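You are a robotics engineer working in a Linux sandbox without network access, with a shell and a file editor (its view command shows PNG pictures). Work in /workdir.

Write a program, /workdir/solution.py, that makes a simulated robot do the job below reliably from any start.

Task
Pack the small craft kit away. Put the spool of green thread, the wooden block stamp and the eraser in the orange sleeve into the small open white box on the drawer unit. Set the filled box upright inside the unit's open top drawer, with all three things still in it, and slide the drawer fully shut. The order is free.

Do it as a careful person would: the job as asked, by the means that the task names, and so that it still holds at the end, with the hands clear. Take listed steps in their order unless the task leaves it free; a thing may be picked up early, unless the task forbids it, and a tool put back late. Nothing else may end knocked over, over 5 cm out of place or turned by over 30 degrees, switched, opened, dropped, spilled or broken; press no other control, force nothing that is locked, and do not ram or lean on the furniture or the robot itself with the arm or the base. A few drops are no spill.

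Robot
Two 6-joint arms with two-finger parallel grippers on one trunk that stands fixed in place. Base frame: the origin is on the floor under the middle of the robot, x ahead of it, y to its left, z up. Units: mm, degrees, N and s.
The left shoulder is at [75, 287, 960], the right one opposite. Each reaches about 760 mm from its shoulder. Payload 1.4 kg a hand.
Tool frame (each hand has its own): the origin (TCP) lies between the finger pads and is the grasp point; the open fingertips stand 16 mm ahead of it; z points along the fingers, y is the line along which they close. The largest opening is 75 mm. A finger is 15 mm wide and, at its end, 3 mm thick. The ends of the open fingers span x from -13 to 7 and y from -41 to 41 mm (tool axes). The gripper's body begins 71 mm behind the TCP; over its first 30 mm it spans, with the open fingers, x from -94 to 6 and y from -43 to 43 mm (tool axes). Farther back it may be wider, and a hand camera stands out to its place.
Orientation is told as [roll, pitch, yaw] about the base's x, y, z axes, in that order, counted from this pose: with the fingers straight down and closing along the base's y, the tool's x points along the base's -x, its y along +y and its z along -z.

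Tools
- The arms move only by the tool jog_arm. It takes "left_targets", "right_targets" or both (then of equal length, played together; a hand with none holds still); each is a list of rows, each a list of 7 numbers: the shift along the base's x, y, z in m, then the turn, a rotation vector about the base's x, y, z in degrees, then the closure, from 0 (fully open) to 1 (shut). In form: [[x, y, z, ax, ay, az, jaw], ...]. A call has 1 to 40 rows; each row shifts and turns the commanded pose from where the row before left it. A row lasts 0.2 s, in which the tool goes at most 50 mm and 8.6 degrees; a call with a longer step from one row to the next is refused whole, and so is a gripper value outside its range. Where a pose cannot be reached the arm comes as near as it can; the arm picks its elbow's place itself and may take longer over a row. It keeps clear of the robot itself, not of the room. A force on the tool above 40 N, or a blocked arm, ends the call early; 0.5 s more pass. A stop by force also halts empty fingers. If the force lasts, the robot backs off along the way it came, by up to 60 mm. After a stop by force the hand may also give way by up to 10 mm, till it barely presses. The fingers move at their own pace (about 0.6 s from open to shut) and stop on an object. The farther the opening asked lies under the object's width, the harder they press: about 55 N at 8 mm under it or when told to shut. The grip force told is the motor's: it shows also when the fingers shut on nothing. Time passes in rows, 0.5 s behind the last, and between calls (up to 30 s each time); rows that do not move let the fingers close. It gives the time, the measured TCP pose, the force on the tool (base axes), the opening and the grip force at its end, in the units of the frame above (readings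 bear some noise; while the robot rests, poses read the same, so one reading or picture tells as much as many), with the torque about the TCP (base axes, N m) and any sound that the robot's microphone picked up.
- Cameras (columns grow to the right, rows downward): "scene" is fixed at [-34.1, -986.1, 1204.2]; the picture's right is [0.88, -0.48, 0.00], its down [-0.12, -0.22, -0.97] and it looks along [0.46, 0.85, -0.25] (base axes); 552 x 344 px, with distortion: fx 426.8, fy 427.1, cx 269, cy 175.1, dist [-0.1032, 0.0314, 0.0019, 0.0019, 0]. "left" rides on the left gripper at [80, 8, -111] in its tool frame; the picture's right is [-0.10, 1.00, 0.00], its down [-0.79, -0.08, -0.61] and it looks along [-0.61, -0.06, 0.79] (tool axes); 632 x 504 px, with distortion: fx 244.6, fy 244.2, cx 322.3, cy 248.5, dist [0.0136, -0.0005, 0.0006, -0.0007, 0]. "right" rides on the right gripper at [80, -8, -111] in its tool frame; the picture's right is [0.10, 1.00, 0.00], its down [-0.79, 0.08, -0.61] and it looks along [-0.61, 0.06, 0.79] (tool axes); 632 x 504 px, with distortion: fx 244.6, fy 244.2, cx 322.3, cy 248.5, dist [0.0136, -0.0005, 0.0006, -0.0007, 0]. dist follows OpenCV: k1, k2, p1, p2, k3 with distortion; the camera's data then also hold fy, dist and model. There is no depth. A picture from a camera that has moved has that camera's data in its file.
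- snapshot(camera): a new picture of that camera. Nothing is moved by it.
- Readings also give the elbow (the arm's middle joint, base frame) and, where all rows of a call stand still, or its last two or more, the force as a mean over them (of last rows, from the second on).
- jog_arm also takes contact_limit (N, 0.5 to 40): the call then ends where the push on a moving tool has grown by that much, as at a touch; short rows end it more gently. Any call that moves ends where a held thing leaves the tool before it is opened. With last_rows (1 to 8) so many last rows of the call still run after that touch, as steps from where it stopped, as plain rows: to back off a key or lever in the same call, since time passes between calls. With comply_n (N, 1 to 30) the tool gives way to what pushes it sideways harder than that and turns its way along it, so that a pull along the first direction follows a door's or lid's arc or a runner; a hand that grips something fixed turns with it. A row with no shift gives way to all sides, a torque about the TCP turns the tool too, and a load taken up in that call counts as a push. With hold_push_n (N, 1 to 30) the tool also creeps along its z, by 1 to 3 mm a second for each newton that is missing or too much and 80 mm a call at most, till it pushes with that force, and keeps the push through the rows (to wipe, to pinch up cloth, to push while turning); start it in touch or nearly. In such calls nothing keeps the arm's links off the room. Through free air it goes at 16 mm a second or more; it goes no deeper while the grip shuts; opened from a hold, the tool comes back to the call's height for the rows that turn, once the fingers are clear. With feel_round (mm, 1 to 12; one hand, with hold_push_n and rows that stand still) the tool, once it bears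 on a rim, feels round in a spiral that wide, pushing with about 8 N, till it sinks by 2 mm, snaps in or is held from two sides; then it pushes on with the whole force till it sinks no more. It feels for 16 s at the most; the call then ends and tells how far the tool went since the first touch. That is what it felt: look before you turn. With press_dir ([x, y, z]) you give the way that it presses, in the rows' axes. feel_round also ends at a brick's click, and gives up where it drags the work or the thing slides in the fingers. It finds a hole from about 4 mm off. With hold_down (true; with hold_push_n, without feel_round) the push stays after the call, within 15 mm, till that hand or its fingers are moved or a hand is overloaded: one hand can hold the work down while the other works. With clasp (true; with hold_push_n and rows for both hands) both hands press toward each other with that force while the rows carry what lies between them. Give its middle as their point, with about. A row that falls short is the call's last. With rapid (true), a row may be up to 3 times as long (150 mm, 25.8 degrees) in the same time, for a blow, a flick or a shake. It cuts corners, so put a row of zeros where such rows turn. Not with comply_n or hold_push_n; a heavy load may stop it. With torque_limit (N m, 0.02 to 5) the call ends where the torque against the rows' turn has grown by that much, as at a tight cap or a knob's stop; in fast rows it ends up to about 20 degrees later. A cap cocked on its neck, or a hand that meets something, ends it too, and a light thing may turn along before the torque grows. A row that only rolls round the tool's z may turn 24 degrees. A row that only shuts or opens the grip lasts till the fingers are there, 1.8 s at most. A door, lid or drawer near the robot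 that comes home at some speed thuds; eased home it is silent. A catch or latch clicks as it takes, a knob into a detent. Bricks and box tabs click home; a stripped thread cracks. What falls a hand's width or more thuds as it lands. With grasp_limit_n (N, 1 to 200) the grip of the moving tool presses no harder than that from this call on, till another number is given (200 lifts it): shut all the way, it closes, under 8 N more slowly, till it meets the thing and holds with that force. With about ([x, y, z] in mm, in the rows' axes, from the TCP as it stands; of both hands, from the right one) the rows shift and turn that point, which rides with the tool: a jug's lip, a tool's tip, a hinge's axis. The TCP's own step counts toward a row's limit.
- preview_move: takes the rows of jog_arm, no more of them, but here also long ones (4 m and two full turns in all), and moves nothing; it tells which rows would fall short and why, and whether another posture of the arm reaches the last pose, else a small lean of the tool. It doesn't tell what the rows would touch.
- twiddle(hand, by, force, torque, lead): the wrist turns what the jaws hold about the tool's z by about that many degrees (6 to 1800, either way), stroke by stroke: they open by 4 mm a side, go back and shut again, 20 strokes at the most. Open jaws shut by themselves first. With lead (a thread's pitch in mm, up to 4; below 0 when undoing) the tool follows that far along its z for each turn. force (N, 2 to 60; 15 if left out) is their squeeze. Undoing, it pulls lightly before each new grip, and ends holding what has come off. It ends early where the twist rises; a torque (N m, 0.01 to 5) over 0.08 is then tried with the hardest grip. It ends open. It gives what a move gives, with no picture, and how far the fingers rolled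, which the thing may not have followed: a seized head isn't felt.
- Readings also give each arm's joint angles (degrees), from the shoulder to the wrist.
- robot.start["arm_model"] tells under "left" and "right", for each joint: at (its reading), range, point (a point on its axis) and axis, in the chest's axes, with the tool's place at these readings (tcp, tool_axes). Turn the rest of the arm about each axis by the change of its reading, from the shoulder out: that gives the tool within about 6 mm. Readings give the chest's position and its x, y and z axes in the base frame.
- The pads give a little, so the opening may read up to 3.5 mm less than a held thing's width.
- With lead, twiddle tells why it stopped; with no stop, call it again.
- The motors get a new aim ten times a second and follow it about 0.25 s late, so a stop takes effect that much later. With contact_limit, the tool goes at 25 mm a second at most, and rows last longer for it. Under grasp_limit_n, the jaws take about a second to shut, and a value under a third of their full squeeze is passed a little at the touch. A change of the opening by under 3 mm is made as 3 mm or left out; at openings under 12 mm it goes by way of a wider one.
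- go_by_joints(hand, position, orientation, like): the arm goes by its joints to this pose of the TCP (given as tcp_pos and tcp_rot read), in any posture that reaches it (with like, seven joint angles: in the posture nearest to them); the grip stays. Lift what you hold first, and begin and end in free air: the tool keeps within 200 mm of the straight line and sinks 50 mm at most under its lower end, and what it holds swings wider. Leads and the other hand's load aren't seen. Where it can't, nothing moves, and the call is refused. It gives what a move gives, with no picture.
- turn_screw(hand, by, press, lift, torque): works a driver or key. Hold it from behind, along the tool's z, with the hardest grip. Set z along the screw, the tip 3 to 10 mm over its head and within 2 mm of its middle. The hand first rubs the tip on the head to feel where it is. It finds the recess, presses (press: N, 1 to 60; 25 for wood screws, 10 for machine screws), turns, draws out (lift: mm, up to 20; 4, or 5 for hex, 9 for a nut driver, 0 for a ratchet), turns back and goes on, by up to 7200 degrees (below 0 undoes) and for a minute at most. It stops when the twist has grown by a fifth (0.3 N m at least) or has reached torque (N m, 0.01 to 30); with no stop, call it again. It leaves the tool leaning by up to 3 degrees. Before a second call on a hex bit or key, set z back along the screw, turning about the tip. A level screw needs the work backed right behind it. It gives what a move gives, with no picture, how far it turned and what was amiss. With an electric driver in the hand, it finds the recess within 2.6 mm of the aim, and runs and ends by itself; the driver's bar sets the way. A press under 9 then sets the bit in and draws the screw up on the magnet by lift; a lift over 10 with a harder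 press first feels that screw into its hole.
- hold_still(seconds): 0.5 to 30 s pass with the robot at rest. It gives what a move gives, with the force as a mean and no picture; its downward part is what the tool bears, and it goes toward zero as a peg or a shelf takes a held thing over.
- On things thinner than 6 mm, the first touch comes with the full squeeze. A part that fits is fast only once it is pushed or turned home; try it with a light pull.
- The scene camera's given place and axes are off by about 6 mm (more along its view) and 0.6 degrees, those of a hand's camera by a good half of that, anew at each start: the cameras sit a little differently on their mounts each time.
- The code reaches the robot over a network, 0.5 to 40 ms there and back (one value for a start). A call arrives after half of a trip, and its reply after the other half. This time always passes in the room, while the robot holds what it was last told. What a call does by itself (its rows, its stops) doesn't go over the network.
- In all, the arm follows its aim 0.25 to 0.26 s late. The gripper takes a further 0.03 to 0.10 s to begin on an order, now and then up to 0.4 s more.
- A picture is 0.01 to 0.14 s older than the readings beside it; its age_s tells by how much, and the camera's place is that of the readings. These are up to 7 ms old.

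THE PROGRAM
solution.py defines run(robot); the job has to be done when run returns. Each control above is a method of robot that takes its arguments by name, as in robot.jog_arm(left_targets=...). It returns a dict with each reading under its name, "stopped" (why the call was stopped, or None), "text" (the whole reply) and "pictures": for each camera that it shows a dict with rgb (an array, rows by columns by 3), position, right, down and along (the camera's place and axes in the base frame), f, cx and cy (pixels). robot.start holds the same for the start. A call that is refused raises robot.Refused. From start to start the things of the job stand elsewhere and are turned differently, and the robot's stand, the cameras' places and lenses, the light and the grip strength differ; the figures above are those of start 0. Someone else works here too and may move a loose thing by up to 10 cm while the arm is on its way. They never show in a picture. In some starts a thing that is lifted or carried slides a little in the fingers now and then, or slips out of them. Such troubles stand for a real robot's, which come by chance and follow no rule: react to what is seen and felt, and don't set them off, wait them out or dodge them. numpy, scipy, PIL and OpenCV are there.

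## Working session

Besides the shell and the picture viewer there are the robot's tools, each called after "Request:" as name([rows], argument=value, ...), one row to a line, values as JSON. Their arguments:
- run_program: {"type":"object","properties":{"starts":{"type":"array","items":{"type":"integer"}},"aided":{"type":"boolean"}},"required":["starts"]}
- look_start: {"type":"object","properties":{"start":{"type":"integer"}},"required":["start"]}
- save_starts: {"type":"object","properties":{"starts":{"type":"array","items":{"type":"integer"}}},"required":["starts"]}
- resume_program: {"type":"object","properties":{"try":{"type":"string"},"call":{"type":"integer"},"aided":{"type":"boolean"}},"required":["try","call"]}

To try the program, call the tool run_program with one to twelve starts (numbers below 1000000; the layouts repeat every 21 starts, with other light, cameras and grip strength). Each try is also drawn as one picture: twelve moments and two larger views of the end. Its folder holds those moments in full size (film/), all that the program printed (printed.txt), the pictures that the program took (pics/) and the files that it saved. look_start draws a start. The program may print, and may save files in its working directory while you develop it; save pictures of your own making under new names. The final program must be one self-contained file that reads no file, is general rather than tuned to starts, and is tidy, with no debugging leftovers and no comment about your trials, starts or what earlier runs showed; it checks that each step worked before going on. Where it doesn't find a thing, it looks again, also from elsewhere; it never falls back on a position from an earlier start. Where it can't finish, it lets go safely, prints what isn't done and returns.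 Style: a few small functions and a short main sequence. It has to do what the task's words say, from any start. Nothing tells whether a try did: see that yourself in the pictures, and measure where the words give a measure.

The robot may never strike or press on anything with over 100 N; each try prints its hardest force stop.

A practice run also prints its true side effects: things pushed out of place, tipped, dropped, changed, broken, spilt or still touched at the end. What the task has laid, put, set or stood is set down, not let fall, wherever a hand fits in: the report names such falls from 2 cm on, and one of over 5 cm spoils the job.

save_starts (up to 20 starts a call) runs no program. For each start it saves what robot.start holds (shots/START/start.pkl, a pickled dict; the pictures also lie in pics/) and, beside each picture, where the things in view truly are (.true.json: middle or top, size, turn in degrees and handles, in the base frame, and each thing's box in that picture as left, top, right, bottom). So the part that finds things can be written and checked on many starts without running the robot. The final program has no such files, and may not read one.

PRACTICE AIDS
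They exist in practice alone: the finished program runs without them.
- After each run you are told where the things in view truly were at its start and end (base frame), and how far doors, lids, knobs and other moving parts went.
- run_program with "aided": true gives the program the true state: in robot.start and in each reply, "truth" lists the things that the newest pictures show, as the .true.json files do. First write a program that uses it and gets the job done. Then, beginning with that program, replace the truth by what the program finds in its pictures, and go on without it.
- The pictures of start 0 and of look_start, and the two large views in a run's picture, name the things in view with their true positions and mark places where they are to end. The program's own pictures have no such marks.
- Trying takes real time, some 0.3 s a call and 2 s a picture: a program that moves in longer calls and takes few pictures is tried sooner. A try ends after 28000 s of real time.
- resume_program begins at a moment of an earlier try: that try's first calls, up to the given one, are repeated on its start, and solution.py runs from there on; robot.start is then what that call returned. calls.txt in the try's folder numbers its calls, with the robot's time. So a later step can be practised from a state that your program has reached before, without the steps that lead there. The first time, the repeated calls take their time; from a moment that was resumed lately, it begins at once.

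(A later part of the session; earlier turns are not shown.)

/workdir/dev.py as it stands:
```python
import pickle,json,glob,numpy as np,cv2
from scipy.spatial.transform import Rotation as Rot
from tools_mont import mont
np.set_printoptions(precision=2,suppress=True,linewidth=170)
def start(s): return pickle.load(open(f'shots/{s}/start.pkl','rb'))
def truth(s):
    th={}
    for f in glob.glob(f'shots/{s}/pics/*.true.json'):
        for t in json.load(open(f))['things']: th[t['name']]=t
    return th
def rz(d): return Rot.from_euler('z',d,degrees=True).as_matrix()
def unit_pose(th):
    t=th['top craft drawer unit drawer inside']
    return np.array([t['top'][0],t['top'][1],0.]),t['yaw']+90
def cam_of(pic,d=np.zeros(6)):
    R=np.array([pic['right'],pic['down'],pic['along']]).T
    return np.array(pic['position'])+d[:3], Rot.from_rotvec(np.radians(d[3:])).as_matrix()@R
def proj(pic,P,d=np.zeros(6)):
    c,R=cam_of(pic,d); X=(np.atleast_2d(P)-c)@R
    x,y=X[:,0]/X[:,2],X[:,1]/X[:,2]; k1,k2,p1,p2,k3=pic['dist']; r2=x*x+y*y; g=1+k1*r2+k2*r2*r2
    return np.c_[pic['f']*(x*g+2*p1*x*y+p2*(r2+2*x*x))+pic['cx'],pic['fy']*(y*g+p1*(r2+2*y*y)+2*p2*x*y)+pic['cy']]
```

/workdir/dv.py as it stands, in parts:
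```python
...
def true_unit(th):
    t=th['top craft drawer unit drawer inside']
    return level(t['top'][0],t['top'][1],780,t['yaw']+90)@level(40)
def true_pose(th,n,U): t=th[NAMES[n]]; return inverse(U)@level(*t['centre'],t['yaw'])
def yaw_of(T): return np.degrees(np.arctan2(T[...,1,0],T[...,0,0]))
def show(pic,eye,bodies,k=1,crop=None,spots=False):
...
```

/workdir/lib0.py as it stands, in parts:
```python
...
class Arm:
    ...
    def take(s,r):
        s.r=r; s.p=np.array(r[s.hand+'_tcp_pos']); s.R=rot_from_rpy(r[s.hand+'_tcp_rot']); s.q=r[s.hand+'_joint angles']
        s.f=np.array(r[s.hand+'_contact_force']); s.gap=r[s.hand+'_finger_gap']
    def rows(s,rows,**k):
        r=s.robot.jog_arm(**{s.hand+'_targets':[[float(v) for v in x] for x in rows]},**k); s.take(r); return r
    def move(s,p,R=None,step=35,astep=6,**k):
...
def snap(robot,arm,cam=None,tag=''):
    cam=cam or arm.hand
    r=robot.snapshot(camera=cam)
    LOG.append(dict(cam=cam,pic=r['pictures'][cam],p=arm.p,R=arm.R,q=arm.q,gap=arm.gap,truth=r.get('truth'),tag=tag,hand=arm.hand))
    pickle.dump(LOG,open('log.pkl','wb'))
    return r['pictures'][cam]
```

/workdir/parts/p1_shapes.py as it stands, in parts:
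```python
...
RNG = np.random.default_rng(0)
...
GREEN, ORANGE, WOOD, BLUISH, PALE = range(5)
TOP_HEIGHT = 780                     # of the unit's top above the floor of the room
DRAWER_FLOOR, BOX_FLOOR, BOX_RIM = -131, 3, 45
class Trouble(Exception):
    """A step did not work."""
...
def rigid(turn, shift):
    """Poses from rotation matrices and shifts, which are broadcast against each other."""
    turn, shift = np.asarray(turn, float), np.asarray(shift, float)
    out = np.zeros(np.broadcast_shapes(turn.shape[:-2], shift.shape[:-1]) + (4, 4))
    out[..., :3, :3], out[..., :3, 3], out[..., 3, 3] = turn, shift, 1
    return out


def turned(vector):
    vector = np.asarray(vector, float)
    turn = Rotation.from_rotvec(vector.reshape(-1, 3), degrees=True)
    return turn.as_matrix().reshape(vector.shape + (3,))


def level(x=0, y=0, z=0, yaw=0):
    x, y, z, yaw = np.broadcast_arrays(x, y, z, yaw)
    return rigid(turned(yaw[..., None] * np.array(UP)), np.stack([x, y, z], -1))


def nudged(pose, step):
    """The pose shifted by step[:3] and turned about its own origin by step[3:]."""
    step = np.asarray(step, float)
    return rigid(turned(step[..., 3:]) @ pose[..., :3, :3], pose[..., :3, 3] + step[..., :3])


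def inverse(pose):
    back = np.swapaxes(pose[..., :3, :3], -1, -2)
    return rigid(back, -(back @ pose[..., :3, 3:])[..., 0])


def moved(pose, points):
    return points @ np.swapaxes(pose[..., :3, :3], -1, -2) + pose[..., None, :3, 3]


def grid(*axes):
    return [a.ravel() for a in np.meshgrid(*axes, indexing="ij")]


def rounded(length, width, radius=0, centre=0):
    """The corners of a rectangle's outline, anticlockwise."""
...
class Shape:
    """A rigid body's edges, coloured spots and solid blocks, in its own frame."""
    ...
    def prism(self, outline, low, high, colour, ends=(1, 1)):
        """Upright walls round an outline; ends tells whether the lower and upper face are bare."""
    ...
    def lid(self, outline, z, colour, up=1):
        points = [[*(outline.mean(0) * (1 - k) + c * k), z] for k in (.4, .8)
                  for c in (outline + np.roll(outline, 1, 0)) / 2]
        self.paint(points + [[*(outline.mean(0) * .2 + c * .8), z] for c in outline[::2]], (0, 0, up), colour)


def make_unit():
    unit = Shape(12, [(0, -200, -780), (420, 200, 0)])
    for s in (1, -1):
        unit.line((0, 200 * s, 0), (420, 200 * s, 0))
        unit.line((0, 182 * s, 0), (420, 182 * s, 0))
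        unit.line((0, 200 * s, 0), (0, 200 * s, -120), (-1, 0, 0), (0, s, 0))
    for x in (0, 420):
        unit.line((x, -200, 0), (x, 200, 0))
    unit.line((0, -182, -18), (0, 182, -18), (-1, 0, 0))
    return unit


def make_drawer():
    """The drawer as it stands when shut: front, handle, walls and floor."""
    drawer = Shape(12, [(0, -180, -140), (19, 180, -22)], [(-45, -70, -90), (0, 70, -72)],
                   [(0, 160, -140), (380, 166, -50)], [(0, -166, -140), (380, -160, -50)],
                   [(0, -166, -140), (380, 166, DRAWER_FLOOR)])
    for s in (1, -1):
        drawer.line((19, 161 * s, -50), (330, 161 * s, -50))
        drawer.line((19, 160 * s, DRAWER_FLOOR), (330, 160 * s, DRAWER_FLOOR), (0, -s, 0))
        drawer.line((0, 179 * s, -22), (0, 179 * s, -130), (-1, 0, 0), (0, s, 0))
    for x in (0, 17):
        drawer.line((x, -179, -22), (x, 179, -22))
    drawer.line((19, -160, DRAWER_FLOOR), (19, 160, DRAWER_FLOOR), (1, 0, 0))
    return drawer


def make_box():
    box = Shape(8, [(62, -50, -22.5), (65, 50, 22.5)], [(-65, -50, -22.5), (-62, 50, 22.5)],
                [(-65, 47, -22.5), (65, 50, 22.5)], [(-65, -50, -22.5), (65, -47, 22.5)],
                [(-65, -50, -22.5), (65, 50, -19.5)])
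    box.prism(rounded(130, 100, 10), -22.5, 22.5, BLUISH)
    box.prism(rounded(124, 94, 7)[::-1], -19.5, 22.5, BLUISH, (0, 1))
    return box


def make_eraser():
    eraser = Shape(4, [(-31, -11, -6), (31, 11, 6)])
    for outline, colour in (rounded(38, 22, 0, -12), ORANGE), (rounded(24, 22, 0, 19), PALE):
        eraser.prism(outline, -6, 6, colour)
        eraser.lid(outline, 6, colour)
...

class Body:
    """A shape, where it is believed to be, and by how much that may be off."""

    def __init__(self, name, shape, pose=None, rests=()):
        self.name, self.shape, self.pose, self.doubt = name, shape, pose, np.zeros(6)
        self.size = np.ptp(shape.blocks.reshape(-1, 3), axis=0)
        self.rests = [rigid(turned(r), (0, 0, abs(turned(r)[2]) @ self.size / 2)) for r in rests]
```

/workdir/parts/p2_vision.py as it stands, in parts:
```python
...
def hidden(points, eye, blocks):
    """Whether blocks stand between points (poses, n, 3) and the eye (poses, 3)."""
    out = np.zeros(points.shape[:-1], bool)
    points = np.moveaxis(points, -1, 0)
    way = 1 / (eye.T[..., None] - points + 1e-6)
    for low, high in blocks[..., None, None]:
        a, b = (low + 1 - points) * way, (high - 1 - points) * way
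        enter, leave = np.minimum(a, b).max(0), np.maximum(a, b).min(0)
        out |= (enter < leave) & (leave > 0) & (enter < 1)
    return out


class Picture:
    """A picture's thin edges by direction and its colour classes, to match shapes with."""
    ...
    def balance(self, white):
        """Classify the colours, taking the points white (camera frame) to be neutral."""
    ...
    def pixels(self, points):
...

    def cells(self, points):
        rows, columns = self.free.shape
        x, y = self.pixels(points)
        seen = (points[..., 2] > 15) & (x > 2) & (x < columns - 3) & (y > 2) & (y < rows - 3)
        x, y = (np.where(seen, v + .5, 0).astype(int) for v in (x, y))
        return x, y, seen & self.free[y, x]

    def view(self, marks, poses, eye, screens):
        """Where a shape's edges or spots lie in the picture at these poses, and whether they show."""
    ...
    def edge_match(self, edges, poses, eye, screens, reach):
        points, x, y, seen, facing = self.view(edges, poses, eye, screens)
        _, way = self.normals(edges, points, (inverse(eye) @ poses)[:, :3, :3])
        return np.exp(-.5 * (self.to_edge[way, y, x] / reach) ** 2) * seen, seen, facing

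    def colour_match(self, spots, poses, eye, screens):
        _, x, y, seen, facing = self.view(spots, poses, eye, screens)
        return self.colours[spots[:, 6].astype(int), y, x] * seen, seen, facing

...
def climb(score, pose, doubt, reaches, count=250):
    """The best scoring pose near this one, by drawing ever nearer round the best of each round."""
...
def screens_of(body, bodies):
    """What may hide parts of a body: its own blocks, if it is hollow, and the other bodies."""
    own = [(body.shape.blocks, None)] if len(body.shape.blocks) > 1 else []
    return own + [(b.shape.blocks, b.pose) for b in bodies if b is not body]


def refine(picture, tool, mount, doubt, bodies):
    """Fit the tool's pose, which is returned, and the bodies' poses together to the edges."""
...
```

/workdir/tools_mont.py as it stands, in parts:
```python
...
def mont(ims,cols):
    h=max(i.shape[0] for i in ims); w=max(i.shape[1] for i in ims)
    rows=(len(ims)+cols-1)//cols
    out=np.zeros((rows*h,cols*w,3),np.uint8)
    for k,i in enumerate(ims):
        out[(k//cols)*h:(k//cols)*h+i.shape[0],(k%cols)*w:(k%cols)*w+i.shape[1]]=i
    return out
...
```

View /workdir/viz/a.png

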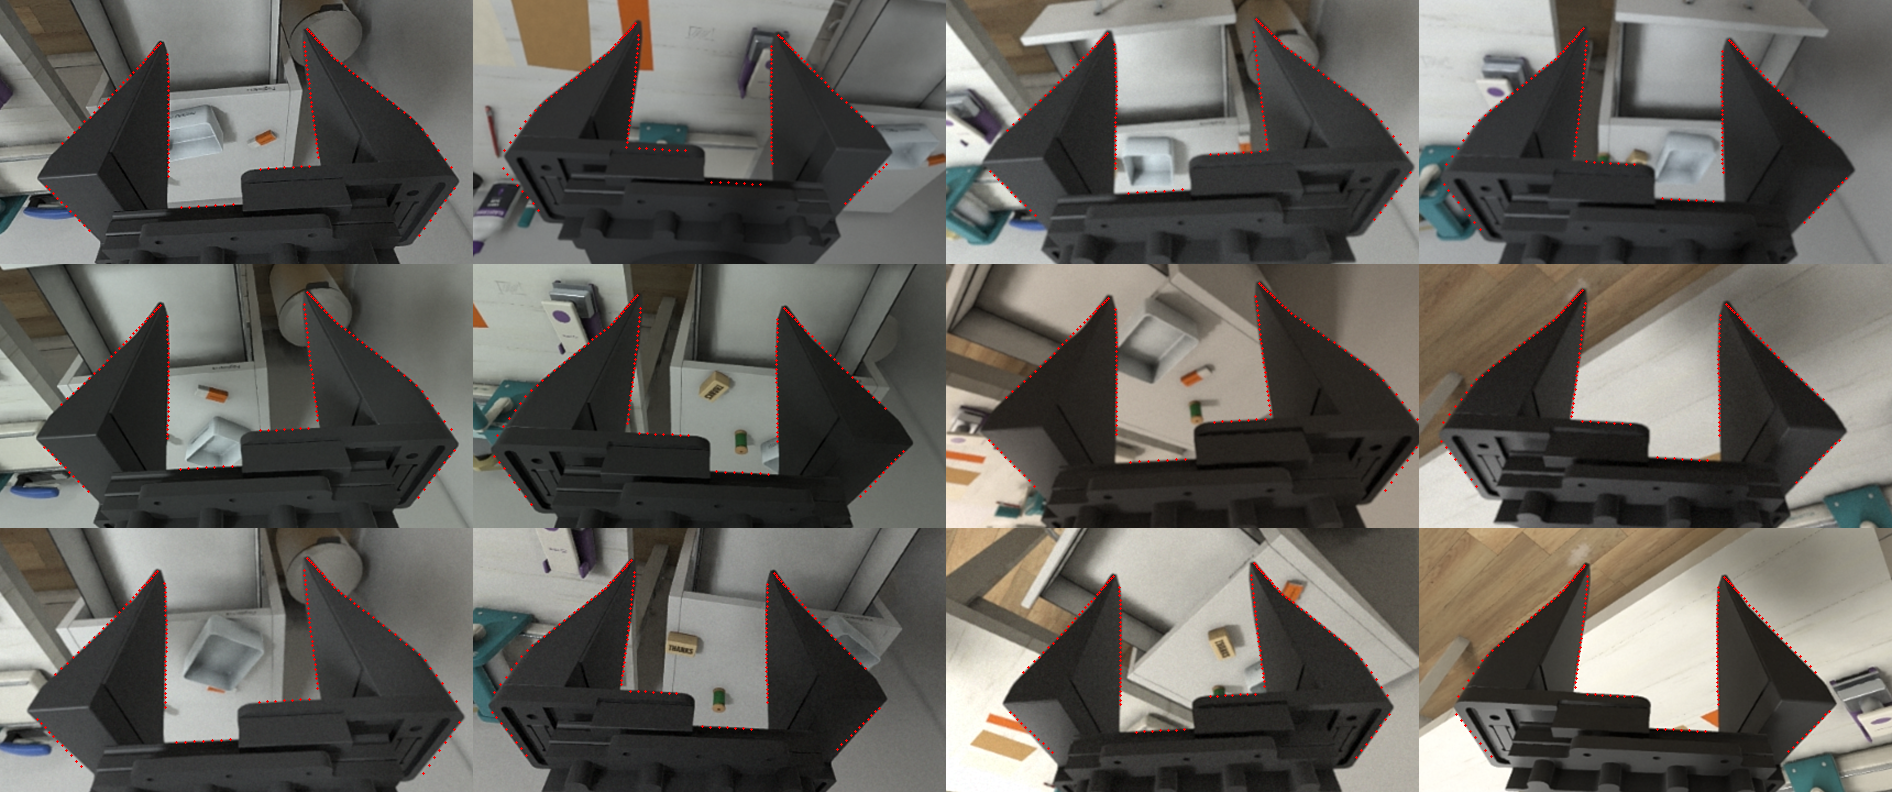

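```bash
cd /workdir; python - <<'E'
p='parts/p1_shapes.py'; s=open(p).read()
a=s.index('def make_unit():'); b=s.index('class Body:')
s=s[:a]+'''def make_unit():
    unit = Shape(12, [(0, -200, -780), (420, 200, 0)])
    for s in (1, -1):
        unit.line((0, 200.5 * s, 0), (420, 200.5 * s, 0))
        unit.line((0, 181.5 * s, 0), (420, 181.5 * s, 0))
        unit.line((0, 200 * s, 0), (0, 200 * s, -120), (-1, 0, 0), (0, s, 0))
    for x in (-.5, 420):
        unit.line((x, -200, 0), (x, 200, 0))
    unit.line((0, -182, -19), (0, 182, -19), (-1, 0, 0))
    return unit


def make_drawer():
    """The drawer as it stands when shut: front, handle, walls and floor."""
    drawer = Shape(12, [(0, -180, -140), (19, 180, -22)], [(-45, -70, -90), (0, 70, -72)],
                   [(0, 160, -140), (380, 166, -50)], [(0, -166, -140), (380, -160, -50)],
                   [(0, -166, -140), (380, 166, DRAWER_FLOOR)])
    for s in (1, -1):
        drawer.line((19, 161.5 * s, -50), (330, 161.5 * s, -50))
        drawer.line((19, 161 * s, -130), (330, 161 * s, -130), (0, -s, 0))
        drawer.line((0, 178 * s, -22), (0, 178 * s, -130), (-1, 0, 0), (0, s, 0))
    for x in (0, 15.5):
        drawer.line((x, -178, -22), (x, 178, -22))
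    drawer.line((19, -160, -130), (19, 160, -130), (1, 0, 0))
    return drawer


def make_box():
    box = Shape(7, [(62, -50, -22.5), (65, 50, 22.5)], [(-65, -50, -22.5), (-62, 50, 22.5)],
                [(-65, 47, -22.5), (65, 50, 22.5)], [(-65, -50, -22.5), (65, -47, 22.5)],
                [(-65, -50, -22.5), (65, 50, -19.5)])
    box.prism(rounded(128, 98.5, 10), -22.5, 22.5, BLUISH)
    outside = box.edges
    box.prism(rounded(124, 94, 8)[::-1], -19.5, 22.5, BLUISH)
    box.edges = outside
    box.lid(rounded(124, 94, 30), -19.5, BLUISH)
    return box


def make_eraser():
    eraser = Shape(4, [(-31, -11, -6), (31, 11, 6)])
    for outline, colour in (rounded(38, 22.4, 0, -11.5), ORANGE), (rounded(23, 22, 0, 19), PALE):
        eraser.prism(outline, -6, 5.7, colour)
        eraser.lid(outline, 5.7, colour)
        eraser.lid(outline, -6, colour, -1)
    eraser.spots = eraser.spots[abs(eraser.spots[:, 3]) < .5]
    eraser.edges = eraser.edges[(abs(eraser.edges[:, 0] - 7.5) > .1) | (eraser.edges[:, 6] > -.5)]
    return eraser


def make_stamp():
    stamp = Shape(4, [(-27, -16, -13.5), (27, 16, 13.5)])
    stamp.prism(rounded(53.5, 31.5), -11, 13.5, WOOD)
    stamp.lid(rounded(54, 32), 13.5, WOOD)
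    return stamp


def make_spool():
    spool = Shape(4, [(-14, -14, -21.5), (14, 14, 21.5)])
    spool.prism(rounded(25, 25, 12.5), -18.5, 18.5, GREEN, (0, 0))
    spool.edges = spool.edges[spool.edges[:, 5] != 0]
    for s in (1, -1):
        spool.prism(rounded(28, 28, 14), 19.8 * s - 1.4, 19.8 * s + 1.4, WOOD, (s < 0, s > 0))
    spool.spots = spool.spots[spool.spots[:, 6] == GREEN]
    for s in (1, -1):
        spool.lid(rounded(28, 28, 14)[::3], 21.5 * s, WOOD, s)
    return spool


'''+'''class Body:
    """A shape and where it is believed to be. A loose one has a colour and ways to rest."""

    def __init__(self, name, shape, pose=None, colour=None, rests=()):
        self.name, self.shape, self.pose, self.colour = name, shape, pose, colour
        self.size = np.ptp(shape.blocks.reshape(-1, 3), axis=0) if len(shape.blocks) else None
        self.rests = [rigid(turned(r), (0, 0, abs(turned(r)[2]) @ self.size / 2)) for r in rests]
        self.doubt = np.zeros(6)            # how far the pose may be off, as a step of nudged
        self.seen = False                   # whether the last picture showed it there

    def height(self, pose=None):
        return abs((self.pose if pose is None else pose)[..., 2, :3]) @ self.size

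    def bottom(self):
        return self.pose[2, 3] - self.height() / 2

'''
open(p,'w').write(s)
E
cat > parts/p3_arm.py <<'E'

# ---------------------------------------------------------------- the arms

SAFE_HEIGHT = 62                     # all that travels stays this far above the unit's top
LONGEST = 510                        # from shoulder to wrist, just short of a straight arm
FINGER = np.array([(16, -5, 5, 3), (0, -19, 7, 5.5), (-14, -36, 7, 8.5), (-30, -56, 7, 15),
                   (-41, -94, 7, 20), (-55, -94, 7, 24), (-72, -94, 7, 23)])   # z, front, rear, thickness
OUTLINE = [[(5, -41.2, 16.5), (7, -42.3, -4.1), (7, -52.2, -32.1), (7, -60.8, -52)],
           [(5, 40.5, 16.2), (7, 44.9, -14.5), (7, 57.7, -44.8), (7, 60.4, -52.8), (7, 60.6, -69.7)],
           [(-2, -37.8, 16), (-19, -38.3, 0), (-56, -42.8, -30.3)],
           [(-2, 37.7, 16), (-19, 37.9, 0), (-52, 41.2, -27.4)],
           [(7, -16, -75.6), (7, 1, -75.6)], [(7, 7, -65.5), (7, 24, -65.5)],
           [(7, -59.9, -65.3), (7, -37.9, -80.1)],
           [(7, 59.5, -72.9), (7, 42.9, -85.3)]]       # of the open left hand, as its camera sees it


def hand(heading, tilt, place=(0, 0, 0), roll=0):
    """A tool pose whose fingers lean by tilt from straight down toward the heading."""
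    lean = turned(np.multiply.outer(tilt, (0, -1, 0)))
    turn = (level(yaw=heading)[..., :3, :3] @ lean @ level(yaw=roll)[..., :3, :3]) * (-1, 1, -1)
    return rigid(turn, place)


def finger_points(gap, side):
    z, front, rear, thick = FINGER.T
    edges = [np.c_[x, side * (gap / 2 + t), z] for x in (front, rear) for t in (0 * thick, thick)]
    return np.concatenate([np.linspace(a, b, int(np.linalg.norm(b - a) / 10) + 1, endpoint=False)
                           for edge in edges for a, b in zip(edge, edge[1:])])


def hand_balls(gap, side):
    """Balls (x, y, z, radius) that cover the hand, its camera and the wrist."""
    fingers = np.r_[finger_points(gap, 1), finger_points(gap, -1)]
    body = [(x, y, -76, 8) for x in (-90, -44, 3) for y in (-43, -15, 15, 43)]
    camera = [(x, 8 * side + y, z, 5) for x, z in [(72, -117), (88, -105), (84, -133), (100, -121)]
              for y in (-13, 0, 13)] + [(x, 0, -115, 12) for x in (10, 30, 50)]
    wrist = [(-44, 0, -110, 36), (-44, 0, -166, 55), (-44, 0, -240, 55)]
    return np.r_[np.c_[fingers, 0 * fingers[:, 0]], body, camera, wrist]


def bearing(way):
    return np.degrees(np.arctan2(way[..., 1], way[..., 0]))


def wrapped(angle):
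    return (angle + 180) % 360 - 180


def step_between(a, b):
    turn = Rotation.from_matrix(b[:3, :3] @ a[:3, :3].T).as_rotvec(degrees=True)
    return np.r_[b[:3, 3] - a[:3, 3], turn]


class Arm:
    """One arm. Its poses are true ones: the readings put right by what the last picture showed."""

    def __init__(self, robot, name, base):
        self.robot, self.name, self.base = robot, name, base
        self.side = 1 if name == "left" else -1
        self.shoulder = np.array([60., 300 * self.side, 960])
        self.foot = moved(base, self.shoulder[None])[0]
        self.error_turn, self.error_shift, self.sighted = np.eye(3), np.zeros(3), False
        self.jaw, self.load, self.grip, self.mount = 0., None, None, None
        self.take(robot.start)

    def take(self, reply):
        turn = Rotation.from_euler("xyz", reply[self.name + "_tcp_rot"], degrees=True).as_matrix()
        self.reading = rigid(turn * (-1, 1, -1), reply[self.name + "_tcp_pos"])
        self.gap, self.force = reply[self.name + "_finger_gap"], np.array(reply[self.name + "_contact_force"])

    def wrist(self, reading):
        return reading[..., :3, 3] - reading[..., :3, :3] @ (44, 0, 166.3) - self.shoulder

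    def error(self, reading):
        swing = level(yaw=bearing(self.wrist(reading)))[..., :3, :3]
        return swing @ self.error_turn @ np.swapaxes(swing, -1, -2)

    @property
    def pose(self):
        turn = self.error(self.reading) @ self.reading[:3, :3]
        return self.base @ rigid(turn, self.reading[:3, 3] + self.error_shift)

    def correct(self, pose):
        pose = inverse(self.base) @ pose
        swing = level(yaw=bearing(self.wrist(self.reading)))[:3, :3]
        self.error_turn = swing.T @ pose[:3, :3] @ self.reading[:3, :3].T @ swing
        self.error_shift, self.sighted = pose[:3, 3] - self.reading[:3, 3], True

    def reading_for(self, pose):
        pose = inverse(self.base) @ pose
        turn = np.swapaxes(self.error(pose), -1, -2) @ pose[..., :3, :3]
        return rigid(turn, pose[..., :3, 3] - self.error_shift)

    def joints(self, reading):
        """The distance from shoulder to wrist, and the least angle left to the joints' limits."""
        wrist = self.wrist(reading)
        local = level(yaw=-bearing(wrist))[..., :3, :3] @ reading[..., :3, :3]
        pitch = np.arctan2(local[..., 0, 2], local[..., 2, 2]) % (2 * np.pi)
        out = np.hypot(wrist[..., 0], wrist[..., 1]) - 20 - 74 * np.sin(pitch)
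        up = wrist[..., 2] - 74 * np.cos(pitch)
        length = np.hypot(out, up)
        bend = np.arccos(np.clip((length ** 2 - 264 ** 2 - 252.2 ** 2) / (2 * 264 * 252.2), -1, 1))
        lift = np.arctan2(out, up) - np.arctan2(252.2 * np.sin(bend), 264 + 252.2 * np.cos(bend))
        roll = np.arctan2(local[..., 1, 0], local[..., 1, 1])
        angles = np.degrees([lift, bend, pitch - lift - bend, np.arcsin(local[..., 1, 2].clip(-1, 1)), roll])
        left = [115 - angles[0], 150 - angles[1], 86 - abs(angles[2] - 13.8), 70 - abs(angles[3]), 114 - abs(angles[4])]
        return length, np.min(left, 0)

    def slack(self, pose):
        """How far within the arm's reach the poses are, roughly in mm."""
        length, angle = self.joints(self.reading_for(pose))
        return np.minimum(LONGEST - length, 3 * angle)

    def within_reach(self, pose):
        """The reading for a pose, drawn in toward the shoulder if it is too far out."""
        reading = self.reading_for(pose)
        for _ in range(3):
            out = self.wrist(reading) * (1, 1, 0)
            reading[:3, 3] -= out / np.linalg.norm(out) * max(self.joints(reading)[0] - LONGEST - 2, 0)
        return reading

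    def balls(self, gap=None):
        balls = hand_balls(self.gap if gap is None else gap, self.side)
        return balls if self.load is None else np.r_[balls, thing_balls(self.load, self.grip)]

    def raised(self, pose, balls=None):
        balls = self.balls() if balls is None else balls
        lowest = (pose[..., 2, :3] @ balls[:, :3].T - balls[:, 3]).min(-1) + pose[..., 2, 3]
        return level(z=np.maximum(SAFE_HEIGHT - lowest, 0)) @ pose

    def jog(self, rows, **options):
        """Play rows of shifts and turns. Tells why it stopped, if it did."""
        for first in range(0, len(rows), 40):
            part = [[*map(float, row[:3] / 1000), *map(float, row[3:]), self.jaw] for row in rows[first:first + 40]]
            reply = self.robot.jog_arm(**{self.name + "_targets": part}, **options)
            self.take(reply)
            if reply["stopped"]:
                return reply["stopped"]

    def follow(self, poses, pace=35, **options):
        rows, last = [], self.reading
        for pose in poses:
            reading = self.within_reach(pose)
            step, last = step_between(last, reading), reading
            count = int(max(np.linalg.norm(step[:3]) / pace, np.linalg.norm(step[3:]) * 5 / pace)) + 1
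            rows += [step / count] * count
        return self.jog(rows, **options)

    def go(self, poses, pace=35):
        stopped = self.follow(poses, pace if self.load is None else min(pace, 22))
        if stopped:
            raise Trouble(f"the {self.name} arm stopped: {stopped}")

    def settle(self, pose, close=1.5, tries=3):
        """The soft joints stop short, so ask again for what is missing. Returns the distance left."""
        for k in range(tries + 1):
            step = step_between(self.reading, self.within_reach(pose))
            if k == tries or (np.linalg.norm(step[:3]) < close and np.linalg.norm(step[3:]) < close):
                return np.linalg.norm(step[:3])
            self.go([pose], 12)

    def upright_way(self, pose):
        rise = pose[2, 3] - self.pose[2, 3]
        return [level(z=-rise * k) @ pose for k in np.linspace(1, 0, int(abs(rise) / 20) + 2)[1:]]

    def lower(self, pose):
        self.go(self.upright_way(pose), 15)
        if self.settle(pose) > 9:
            raise Trouble(f"something is in the {self.name} hand's way")

    def rise(self):
        top = self.raised(self.pose)
        if top[2, 3] > self.pose[2, 3] + 8:
            self.go(self.upright_way(level(z=8) @ top), 20)

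    def travel(self, pose, close=4):
        """Go above a pose at a safe height. The hand swings round by way of pointing outward."""
        self.rise()
        ends, headings = [self.pose, self.raised(pose)], []
        for end in ends:
            outward = bearing(end[:3, 3] - self.foot)
            headings.append(wrapped(bearing(end[:3, 2] - end[:3, 0]) - outward))
            headings[-1] += wrapped(outward - bearing(self.base[:3, 0]))
        first, last = (rigid(level(yaw=-h)[:3, :3] @ e[:3, :3], e[:3, 3]) for e, h in zip(ends, headings))
        step, swing = step_between(first, last), headings[1] - headings[0]
        count = int(max(np.linalg.norm(step[:3]) / 20, (np.linalg.norm(step[3:]) + abs(swing)) / 4)) + 1
        self.go([self.raised(nudged(nudged(first, step * k), (0, 0, 0, 0, 0, headings[0] + swing * k)))
                 for k in np.linspace(0, 1, count + 1)[1:]])
        self.settle(ends[1], close, 2)

    def open(self, gap):
        jaw = float(1 - min(gap, 75) / 75)
        if jaw != self.jaw:
            self.jaw = jaw
            self.jog(np.zeros((3, 6)))

    def snapshot(self):
        """A picture with the hand masked out. The first one tells how the camera sits."""
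        picture = Picture(self.robot.snapshot(camera=self.name)["pictures"][self.name])
        if self.mount is None:
            self.mount = self.find_mount(picture)
        mask = np.zeros(picture.free.shape, np.uint8)
        palm = np.array(grid((-94, 7), (-47, 47), (-66, -95))).T
        fingers = [finger_points(self.gap, s) for s in (1, -1)]
        for part in [palm] + [f[keep] for f in fingers for keep in (f[:, 2] >= -14, f[:, 2] <= -14)]:
            picture.cover(mask, moved(inverse(self.mount), part))
        picture.free = cv2.dilate(mask, np.ones((7, 7))) == 0
        return picture

    def find_mount(self, picture):
        outline = Body("hand", Shape(2.5), np.eye(4))
        for line in OUTLINE:
            line = np.array(line) * (1, self.side, 1)
            for a, b in zip(line, line[1:]):
                outline.shape.line(a, b, (1, 0, 0))

        def score(mounts, reach):
            return picture.edge_match(outline.shape.edges, inverse(mounts), np.eye(4), [], reach)[0].sum(1)

        doubt = np.array([4, 2.5, 4, .3, .3, .3])
        told = inverse(self.reading) @ picture.told
        tries = np.array([climb(score, told, doubt, (9, 7, 5, 4, 3, 2, 2, 1.5, 1.5)) for _ in range(3)])
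        return refine(picture, tries[score(tries, 1.2).argmax()], np.eye(4), doubt / 2, [outline])


def thing_balls(thing, pose):
    points = moved(pose, thing.shape.edges[::3, :3])
    return np.c_[points, 0 * points[:, 0]]

E
cat > parts/p4_kit.py <<'E'

# ---------------------------------------------------------------- what is where

def pick_best(score, poses, doubt, reaches, count):
    """Climb from the best few poses that lie apart, and return the best result."""
    value = np.concatenate([score(poses[k:k + 3000], reaches[0]) for k in range(0, len(poses), 3000)])
    found = []
    while len(found) < count and np.isfinite(value.max()):
        start = poses[value.argmax()]
        found.append(climb(score, start, doubt, reaches, 150))
        apart = np.linalg.norm(poses[:, :3, 3] - start[:3, 3], axis=1) / doubt[0]
        value[apart + np.linalg.norm(poses[:, :3, 0] - start[:3, 0], axis=1) * 57 / doubt[5] < 4] = -np.inf
    return found[score(np.array(found), reaches[-1]).argmax()]


class Kit:
    """The unit, its drawer, the four things and the arms, kept up to date by pictures."""

    def __init__(self, robot):
        self.robot = robot
        self.unit, self.drawer = Body("unit", make_unit(), np.eye(4)), Body("drawer", make_drawer())
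        flat, on_side = (0, 0, 0), (90, 0, 0)
        self.box = Body("box", make_box(), None, BLUISH, [flat])
        self.stamp = Body("stamp", make_stamp(), None, WOOD, [flat, on_side, (180, 0, 0)])
        self.eraser = Body("eraser", make_eraser(), None, ORANGE, [flat, on_side])
        self.spool = Body("spool", make_spool(), None, GREEN, [flat, on_side])
        self.items = [self.stamp, self.eraser, self.spool]
        self.things = [self.box] + self.items
        self.arms, self.room = [], []

    def find_unit(self, data):
        """Search the room ahead of the robot for the unit and its open drawer in the scene picture."""
        picture = Picture(data)
        unit, drawer = self.unit.shape, self.drawer.shape

        def score(poses, reach, stride=1):
            total = 0
            for shape, at in (unit, poses), (drawer, poses @ self.drawer.pose):
                match, seen, _ = picture.edge_match(shape.edges[::stride], at, picture.told, [], reach)
                total = total + (match - .15 * seen).sum(1)
            return total

        self.drawer.pose = level(-240)
        x, y, yaw = grid(np.arange(330, 720, 14), np.arange(-500, 550, 14), np.arange(-60, 61, 5))
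        poses = level(x, y, TOP_HEIGHT, yaw)
        rough = np.concatenate([score(poses[k:k + 3000], 3.5, 6) for k in range(0, len(poses), 3000)])
        pose = pick_best(score, poses[np.argsort(-rough)[:400]], (12, 12, 8, .4, .4, 3), (4, 3, 3, 2, 2, 1.5, 1.2, 1), 5)
        base = inverse(level(*pose[:2, 3], TOP_HEIGHT, bearing(pose[:3, 0])))
        self.arms = [Arm(self.robot, name, base) for name in ("left", "right")]
        self.room = [Body("robot", Shape(1, [(-200, -430, 0), (170, 430, 922)]), base),
                     Body("desk and wall", Shape(1, [(-300, -900, -780), (600, -230, 25)],
                                                 [(-300, -900, -780), (600, -300, 120)],
                                                 [(-400, 400, -780), (600, 900, 900)]), np.eye(4))]
        eye = inverse(pose) @ picture.told
        self.find_opening(picture, eye, np.arange(150, 340, 2))
        self.read_things(picture, eye, self.things)

    def find_opening(self, picture, eye, openings):
        poses = level(-openings)
        match, seen, _ = picture.edge_match(self.drawer.shape.edges, poses, eye, screens_of(self.drawer, [self.unit]), 1.5)
        across = self.drawer.shape.edges[:, 3] == 0
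        value = (match - .3 * seen)[:, across].sum(1)
        if value.max() > 5:
            self.drawer.pose = poses[value.argmax()]
        return value.max() > 5

    def placed(self, *without):
        return [b for b in [self.unit, self.drawer] + self.things if b.pose is not None and b not in without]

    def packed(self):
        """The items that lie within the box's walls."""
        if self.box.pose is None:
            return []
        return [t for t in self.items if t.pose is not None
                and (abs((inverse(self.box.pose) @ t.pose)[:3, 3]) < (60, 45, 22)).all()]

    def shift(self, thing, pose):
        """Believe a thing to be at a new pose; what is in the box goes with it."""
        if thing is self.box and pose is not None:
            for item in self.packed():
                item.pose = pose @ inverse(thing.pose) @ item.pose
        thing.pose = pose

    def quality(self, picture, eye, thing, pose, screens):
        """How well edges and colours agree with a pose (0 to 1), and what share of it is in view."""
        match, seen, facing = picture.edge_match(thing.shape.edges, pose[None], eye, screens, 1.5)
        colour, shown, _ = picture.colour_match(thing.shape.spots, pose[None], eye, screens)
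        key = thing.shape.spots[:, 6] == thing.colour
        return match.sum() / (seen.sum() + 3), colour[0, key].sum() / (shown[0, key].sum() + 1), seen.sum() / facing.sum()

    def search(self, picture, eye, thing, score):
        """Try the thing wherever its colour shows on the top, in the drawer or in the box."""
        floors = [(level(210), 225, 215), (self.drawer.pose @ level(200, 0, DRAWER_FLOOR), 180, 160)]
        if thing is not self.box and self.box.pose is not None:
            floors += [(self.box.pose @ level(z=z - 19.5), 62, 47) for z in (0, 12, 27)]
        rays, poses = picture.rays(thing.colour) @ eye[:3, :3].T, []
        for floor, length, width in floors:
            for rest in thing.rests:
                span = (floor[2, 3] + rest[2, 3] - eye[2, 3]) / rays[:, 2]
                points = moved(inverse(floor), (eye[:3, 3] + rays * span[:, None])[span > 0])
                points = points[(abs(points[:, :2]) < (length, width)).all(1)]
                if len(points) >= 3:
                    count = min(40 * len(points), 1500 if rest is thing.rests[0] else 600)
                    x, y = (points[RNG.integers(len(points), size=count), :2] + RNG.normal(0, 4, (count, 2))).T
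                    poses.append(floor @ level(x, y, 0, RNG.uniform(0, 360, count)) @ rest)
        if poses:
            spread = thing.size.max() / 9
            return pick_best(score, np.concatenate(poses), (spread, spread, 0, 0, 0, 15), (4, 3, 2, 2, 1.5, 1.5), 3)

    def read_thing(self, picture, eye, thing):
        """Check a thing where it is believed to be; if it is not there, look for it."""
        inside = self.packed() if thing is self.box else []
        screens = screens_of(thing, self.placed(*inside))
        pose, (edges, colour, share), thing.seen = thing.pose, (0, 0, 1), False

        def score(poses, reach):
            usual = poses[:, 2, 2] > .9
            return picture.score(thing.shape, poses, eye, screens, reach) * np.where(usual, 1, .85)

        if pose is not None:
            if self.quality(picture, eye, thing, pose, screens)[2] < .25:
                return
            pose = climb(score, pose, (4, 4, 0, 0, 0, 4), (4, 3, 2, 1.5, 1.5), 120)
            edges, colour, share = self.quality(picture, eye, thing, pose, screens)
        if edges < .6 or colour < .6:
            other = self.search(picture, eye, thing, score)
            if other is not None and (pose is None or np.diff(score(np.array([pose, other]), 1.5))[0] > 3):
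                pose = other
                edges, colour, share = self.quality(picture, eye, thing, pose, screens)
        thing.seen = edges > .42 and colour > .5 and share > .25
        thing.report = edges, colour, share
        if thing.seen:
            self.shift(thing, pose)
        elif thing.pose is not None:
            _, colour, share = self.quality(picture, eye, thing, thing.pose, screens)
            if colour < .25 and share > .6:
                thing.pose = None

    def read_things(self, picture, eye, things):
        x, y = grid(np.arange(10, 420, 15), np.arange(-175, 176, 15))
        white = np.r_[np.c_[x, y, 0 * x], moved(self.drawer.pose, np.c_[x / 2 + 30, y * .8, 0 * x + DRAWER_FLOOR])]
        for blocks, pose in screens_of(self.room[0], self.placed()):
            white = white[~hidden(moved(inverse(pose), white)[None], (inverse(pose) @ eye)[None, :3, 3], blocks)[0]]
        picture.balance(moved(inverse(eye), white))
        for thing in things:
            self.read_thing(picture, eye, thing)

    def locate_hand(self, picture, arm, bodies):
        """The tool's pose at which the edges of the resting bodies fall on those of the picture."""
        tool, edges = arm.pose, []
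        for body in bodies:
            seen = picture.view(body.shape.edges, body.pose[None], tool @ arm.mount, screens_of(body, bodies))[3]
            part = body.shape.edges[seen[0]][::1 if body.colour is None else 2]
            ways = (part[:, 3:12].reshape(-1, 3) @ body.pose[:3, :3].T).reshape(-1, 9)
            edges.append(np.c_[moved(body.pose, part[:, :3]), ways, part[:, 12]])

        def score(tools, reach):
            match, seen, _ = picture.edge_match(np.concatenate(edges), inverse(tools @ arm.mount), np.eye(4), [], reach)
            return (match - .3 * seen).sum(1)

        doubt = np.array([5, 5, 4, 1.5, 1.5, 1.5]) * (1 if arm.sighted else 2.2)
        reaches = (6, 5, 4, 3, 2, 2, 1.5, 1.5) if arm.sighted else (12, 10, 8, 6, 5, 4, 3, 3, 2, 2, 1.5, 1.5)
        tries = np.array([climb(score, tool, doubt, reaches, 300) for _ in range(2 if arm.sighted else 5)])
        return tries[score(tries, 1.5).argmax()]

    def read_grip(self, picture, arm):
        """Find how the load lies in the fingers, and mask it out."""
        thing = arm.load
        screens = screens_of(thing, [])
        grip = climb(lambda poses, reach: picture.score(thing.shape, poses, arm.mount, screens, reach),
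                     arm.grip, (4, 2, 4, 2.5, 7, 2.5), (6, 5, 4, 3, 2, 2, 1.5, 1.5, 1.2))
        edges, colour, share = thing.report = self.quality(picture, arm.mount, thing, grip, screens)
        thing.seen = edges > .4 and colour > .4
        if thing.seen:
            arm.grip = grip
        mask = np.zeros(picture.free.shape, np.uint8)
        picture.cover(mask, moved(inverse(arm.mount) @ arm.grip, thing.shape.edges[:, :3]))
        picture.free &= cv2.dilate(mask, np.ones((5, 5))) == 0

    def look(self, arm):
        """Take a picture with this hand, and put its pose and all that is in view right."""
        picture, carried = arm.snapshot(), []
        if arm.load is not None:
            carried = [arm.load] + (self.packed() if arm.load is self.box else [])
            picture.balance(np.zeros((0, 3)))
            self.read_grip(picture, arm)
        tool = self.locate_hand(picture, arm, [b for b in self.placed(*carried) if arm.sighted or b.colour is None])
        if carried:
            self.shift(arm.load, tool @ arm.grip)
        self.read_things(picture, tool @ arm.mount, [t for t in self.things if t not in carried])
        bodies = [b for b in self.placed(*carried) if b.colour is None or b.seen]
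        for body in bodies[1:]:
            body.doubt = np.array([2, 0, 0, 0, 0, 0] if body is self.drawer else [2, 2, 0, 0, 0, 2])
        arm.correct(refine(picture, tool, arm.mount, (3, 3, 2, .8, .8, .8), bodies))
        if carried:
            self.shift(arm.load, arm.pose @ arm.grip)
        return picture

E
python - <<'E'
p='/workdir/parts/p2_vision.py'; s=open(p).read()
s=s.replace('''    def cells(self, points):''','''    def rays(self, colour):
        """The lines of sight to the pixels of a colour, in the camera's frame."""
        y, x = np.nonzero((self.colours[colour] > .6) & self.free)
        keep = RNG.permutation(len(x))[:20000]
        data = self.data
        flat = np.c_[(x[keep] - data["cx"]) / data["f"], (y[keep] - data["cy"]) / data["fy"]]
        return np.c_[flat / (1 + data["dist"][0] * (flat ** 2).sum(1))[:, None], np.ones(len(flat))]

    def cover(self, mask, points):
        corners = np.transpose(self.pixels(points[points[:, 2] > 10])).clip(-2000, 2000)
        if len(corners):
            cv2.fillConvexPoly(mask, cv2.convexHull(np.int32(corners + .5)), 1)

    def cells(self, points):''')
open(p,'w').write(s)
E
cat > /tmp/t4.py <<'E'
from dv import *
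import sys
class R: pass
ims=[]
for s in [int(a) for a in sys.argv[1:]] or list(range(23))+[42]:
    r=R(); r.start=start(s); th=truth(s); U=true_unit(th); t=time.time()
    k=Kit(r); eyes=[]; rt=k.read_things
    k.read_things=lambda p,e,th:(eyes.append((p,e)),rt(p,e,th))
    k.find_unit(r.start['pictures']['scene'])
    E=k.arms[0].base@U
    print(s,'unit',E[:2,3],round(yaw_of(E),1),'open',k.drawer.pose[0,3],'t',round(time.time()-t,1),end=' | ')
    for b in k.things:
        T=true_pose(th,b.name,U)
        print(b.name[:3],None if b.pose is None else (np.round(b.pose[:3,3]-T[:3,3]).astype(int).tolist(),int((yaw_of(b.pose)-yaw_of(T)+90)%180-90)*(b.name!='spool')),np.round(b.report,1).tolist(),end=' ')
    print()
    ims.append(show(*eyes[0],k.placed()))
cv2.imwrite('viz/a.png',mont(ims[:12],3))
E
time python /tmp/t4.py
```

```text
Traceback (most recent call last):
  File "/tmp/t4.py", line 9, in <module>
    k.find_unit(r.start['pictures']['scene'])
    ~~~~~~~~~~~^^^^^^^^^^^^^^^^^^^^^^^^^^^^^^
  File "/workdir/core.py", line 669, in find_unit
    self.find_opening(picture, eye, np.arange(150, 340, 2))
    ~~~~~~~~~~~~~~~~~^^^^^^^^^^^^^^^^^^^^^^^^^^^^^^^^^^^^^^
  File "/workdir/core.py", line 674, in find_opening
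    match, seen, _ = picture.edge_match(self.drawer.shape.edges, poses, eye, screens_of(self.drawer, [self.unit]), 1.5)
                     ~~~~~~~~~~~~~~~~~~^^^^^^^^^^^^^^^^^^^^^^^^^^^^^^^^^^^^^^^^^^^^^^^^^^^^^^^^^^^^^^^^^^^^^^^^^^^^^^^^
  File "/workdir/core.py", line 315, in edge_match
    points, x, y, seen, facing = self.view(edges, poses, eye, screens)
                                 ~~~~~~~~~^^^^^^^^^^^^^^^^^^^^^^^^^^^^
  File "/workdir/core.py", line 304, in view
    seen &= ~hidden(moved(frame, marks[:, :3]), moved(frame, own_eye[:, None])[:, 0], blocks)
             ~~~~~~^^^^^^^^^^^^^^^^^^^^^^^^^^^^^^^^^^^^^^^^^^^^^^^^^^^^^^^^^^^^^^^^^^^^^^^^^^
  File "/workdir/core.py", line 215, in hidden
    out |= (enter < leave) & (leave > 0) & (enter < 1)
ValueError: non-broadcastable output operand with shape (1,209) doesn't match the broadcast shape (95,209)

real	0m2.641s
user	0m2.219s
sys	0m0.321s
```

```bash
cd /workdir; python - <<'E'
p='/workdir/parts/p2_vision.py'; s=open(p).read()
s=s.replace('''    out = np.zeros(points.shape[:-1], bool)
    points = np.moveaxis(points, -1, 0)
    way = 1 / (eye.T[..., None] - points + 1e-6)
    for low, high in blocks[..., None, None]:
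''','''    points = np.ascontiguousarray(np.moveaxis(points, -1, 0), np.float32)
    way = 1 / (np.float32(eye.T[..., None]) - points + np.float32(1.3e-3))
    out = np.zeros(way.shape[1:], bool)
    for low, high in np.float32(blocks[..., None, None]):
''')
open(p,'w').write(s)
E
time python /tmp/t4.py
```

```text
0 unit [-5.07  6.92] 0.9 open -242.0 t 3.5 | box ([4, 8, 0], 0) [0.8, 0.8, 0.9] sta ([2, -3, 0], 0) [0.9, 0.8, 1.0] era None [0.6, 0.4, 1.0] spo ([1, -4, 0], 0) [0.8, 0.6, 1.0] 
1 unit [ -7.82 -10.39] 0.5 open -240.0 t 3.1 | box ([5, 9, 0], 1) [0.7, 0.8, 0.9] sta ([2, 1, 0], 6) [0.8, 0.8, 1.0] era None [0.7, 0.3, 1.0] spo ([1, -2, 0], 0) [0.8, 0.6, 1.0] 
2 unit [12.66 -1.85] -0.4 open -240.0 t 2.9 | box ([1, 2, 0], 0) [0.8, 0.9, 0.9] sta ([8, 7, 0], 0) [0.6, 0.7, 1.0] era ([0, 1, 0], 3) [0.8, 0.6, 1.0] spo None [0, 0, 1] 
3 unit [4.24 1.11] 0.4 open -240.0 t 2.9 | box ([4, 3, 0], 0) [0.8, 0.9, 0.9] sta ([5, -3, 1], 0) [0.8, 0.7, 1.0] era None [0, 0, 1] spo ([3, -4, 0], 0) [0.8, 0.5, 1.0] 
4 unit [8.28 0.06] 0.3 open -240.0 t 2.7 | box ([8, -1, 0], 0) [0.8, 1.0, 0.9] sta ([2, -1, 1], 2) [0.8, 0.7, 1.0] era None [0, 0, 1] spo ([2, 0, 0], 0) [0.8, 0.6, 1.0] 
5 unit [5.62 8.16] 0.1 open -240.0 t 2.6 | box ([2, 7, 0], 0) [0.8, 0.9, 0.9] sta ([-1, 2, 0], 3) [0.9, 0.7, 1.0] era None [0.8, 0.2, 1.0] spo ([-2, -2, 0], 0) [0.7, 0.6, 1.0] 
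6 unit [-7.98  1.88] -0.2 open -240.0 t 3.6 | box ([2, 2, 0], 0) [0.8, 0.9, 0.7] sta ([-2, 4, 0], 5) [0.7, 0.7, 1.0] era ([4, 9, 0], -6) [0.6, 0.5, 1.0] spo None [0.8, 0.4, 1.0] 
7 unit [  5.75 -13.82] -0.5 open -240.0 t 3.4 | box ([0, 1, 0], 0) [0.8, 0.9, 0.8] sta ([1, 5, 0], 5) [0.7, 0.7, 1.0] era ([24, 8, 0], 4) [0.7, 0.5, 1.0] spo ([-1, -10, 0], 0) [0.7, 0.6, 1.0] 
8 unit [-7.45  2.47] 0.8 open -240.0 t 2.9 | box ([4, 4, 0], -1) [0.9, 0.9, 0.9] sta ([2, 0, 0], 0) [0.8, 0.9, 1.0] era ([1, 4, 0], 5) [0.8, 0.6, 1.0] spo ([-3, -2, 0], 0) [0.8, 0.6, 1.0] 
9 unit [0.16 8.25] 0.6 open -240.0 t 3.4 | box ([7, 5, 0], 0) [0.8, 0.9, 0.9] sta ([2, 1, 0], 1) [0.8, 0.8, 1.0] era ([3, 1, 0], 0) [0.7, 0.6, 1.0] spo ([0, -2, 0], 0) [0.8, 0.6, 1.0] 
10 unit [-1.4   8.76] -0.5 open -240.0 t 3.7 | box ([3, 7, 0], 0) [0.9, 0.9, 0.9] sta ([1, 2, 0], -1) [0.8, 0.8, 1.0] era ([4, 1, 0], -1) [0.7, 0.5, 1.0] spo ([0, -3, 0], 0) [0.8, 0.6, 1.0] 
11 unit [6.15 1.79] -0.8 open -240.0 t 2.6 | box ([6, 3, 0], -1) [0.9, 0.9, 0.9] sta ([2, 0, 0], 1) [0.9, 0.8, 1.0] era None [0.6, 0.3, 0.7] spo ([0, -4, 0], 0) [0.8, 0.6, 0.6] 
12 unit [1.12 2.49] -0.1 open -240.0 t 2.4 | box ([3, 7, 0], 2) [0.8, 1.0, 0.9] sta ([-1, 1, 0], 4) [0.8, 0.8, 1.0] era None [0.7, 0.4, 1.0] spo ([0, 0, 0], 0) [0.8, 0.6, 1.0] 
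13 unit [-0.55 -0.49] 0.3 open -240.0 t 2.8 | box ([3, 2, 0], 0) [0.9, 1.0, 0.9] sta ([3, -1, 1], 3) [0.7, 0.8, 1.0] era None [0.8, 0.3, 0.9] spo ([0, -3, 0], 0) [0.8, 0.6, 1.0] 
14 unit [ 2.55 -3.2 ] -0.6 open -240.0 t 2.5 | box ([2, 2, 0], 0) [0.8, 1.0, 0.9] sta ([-1, -1, 0], 1) [0.8, 0.7, 1.0] era None [0.7, 0.2, 1.0] spo ([0, -5, 0], 0) [0.8, 0.6, 1.0] 
15 unit [1.98 0.76] -0.4 open -240.0 t 2.9 | box ([2, 3, 0], 1) [0.9, 0.9, 0.9] sta ([-1, -3, 0], 4) [0.6, 0.8, 1.0] era None [0.8, 0.3, 1.0] spo ([1, 0, 0], 0) [0.8, 0.6, 1.0] 
16 unit [-8.71  0.08] 0.3 open -240.0 t 3.0 | box ([2, 2, 0], 1) [0.9, 0.8, 0.9] sta ([1, -1, 0], 0) [0.7, 0.8, 1.0] era None [0.8, 0.5, 1.0] spo ([0, -1, 0], 0) [0.8, 0.7, 1.0] 
17 unit [-5.59  7.97] 0.8 open -240.0 t 2.8 | box ([2, 4, 0], 0) [0.7, 0.7, 0.9] sta ([3, -3, 0], -1) [0.9, 0.7, 1.0] era None [0.8, 0.1, 1.0] spo ([1, -6, 0], 0) [0.8, 0.6, 1.0] 
18 unit [10.94  3.07] -0.6 open -240.0 t 3.0 | box ([5, 4, 0], -1) [0.8, 0.9, 0.9] sta ([3, 2, 0], -6) [0.7, 0.7, 1.0] era None [0.7, 0.5, 1.0] spo ([2, -2, 0], 0) [0.7, 0.5, 1.0] 
19 unit [13.32 -4.63] -0.4 open -240.0 t 2.9 | box ([5, -2, 1], -2) [0.8, 0.9, 0.9] sta ([2, -7, 0], 10) [0.7, 0.7, 1.0] era None [0.6, 0.5, 1.0] spo ([0, -5, 0], 0) [0.8, 0.6, 1.0] 
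20 unit [ 5.59 -3.88] -0.1 open -240.0 t 2.6 | box ([4, 2, 0], 0) [0.9, 1.0, 0.9] sta ([2, 0, 0], 0) [0.8, 0.9, 1.0] era ([4, 1, 0], 0) [0.7, 0.6, 1.0] spo ([-1, -3, 0], 0) [0.8, 0.6, 1.0] 
21 unit [  4.28 -11.44] -0.1 open -240.0 t 2.4 | box ([2, 4, 1], -1) [0.8, 0.9, 0.9] sta ([-2, -1, 0], 2) [0.8, 0.8, 1.0] era ([-20, 14, 0], 33) [0.5, 0.6, 0.8] spo ([1, -3, 0], 0) [0.8, 0.6, 1.0] 
22 unit [  5.26 -16.77] -0.6 open -240.0 t 2.4 | box ([4, 7, 0], -2) [0.8, 0.8, 0.9] sta ([0, 2, 0], 5) [0.7, 0.8, 1.0] era None [0.7, 0.2, 0.7] spo ([2, 1, 0], 0) [0.8, 0.6, 1.0] 
42 unit [1.22 9.68] -0.3 open -240.0 t 3.1 | box ([1, 3, 0], -3) [0.8, 1.0, 0.9] sta ([-1, 4, 0], 0) [0.6, 0.7, 1.0] era ([4, 0, 0], 0) [0.7, 0.7, 1.0] spo None [0, 0, 1] 
real	1m11.192s
user	1m25.526s
sys	0m2.819s
```

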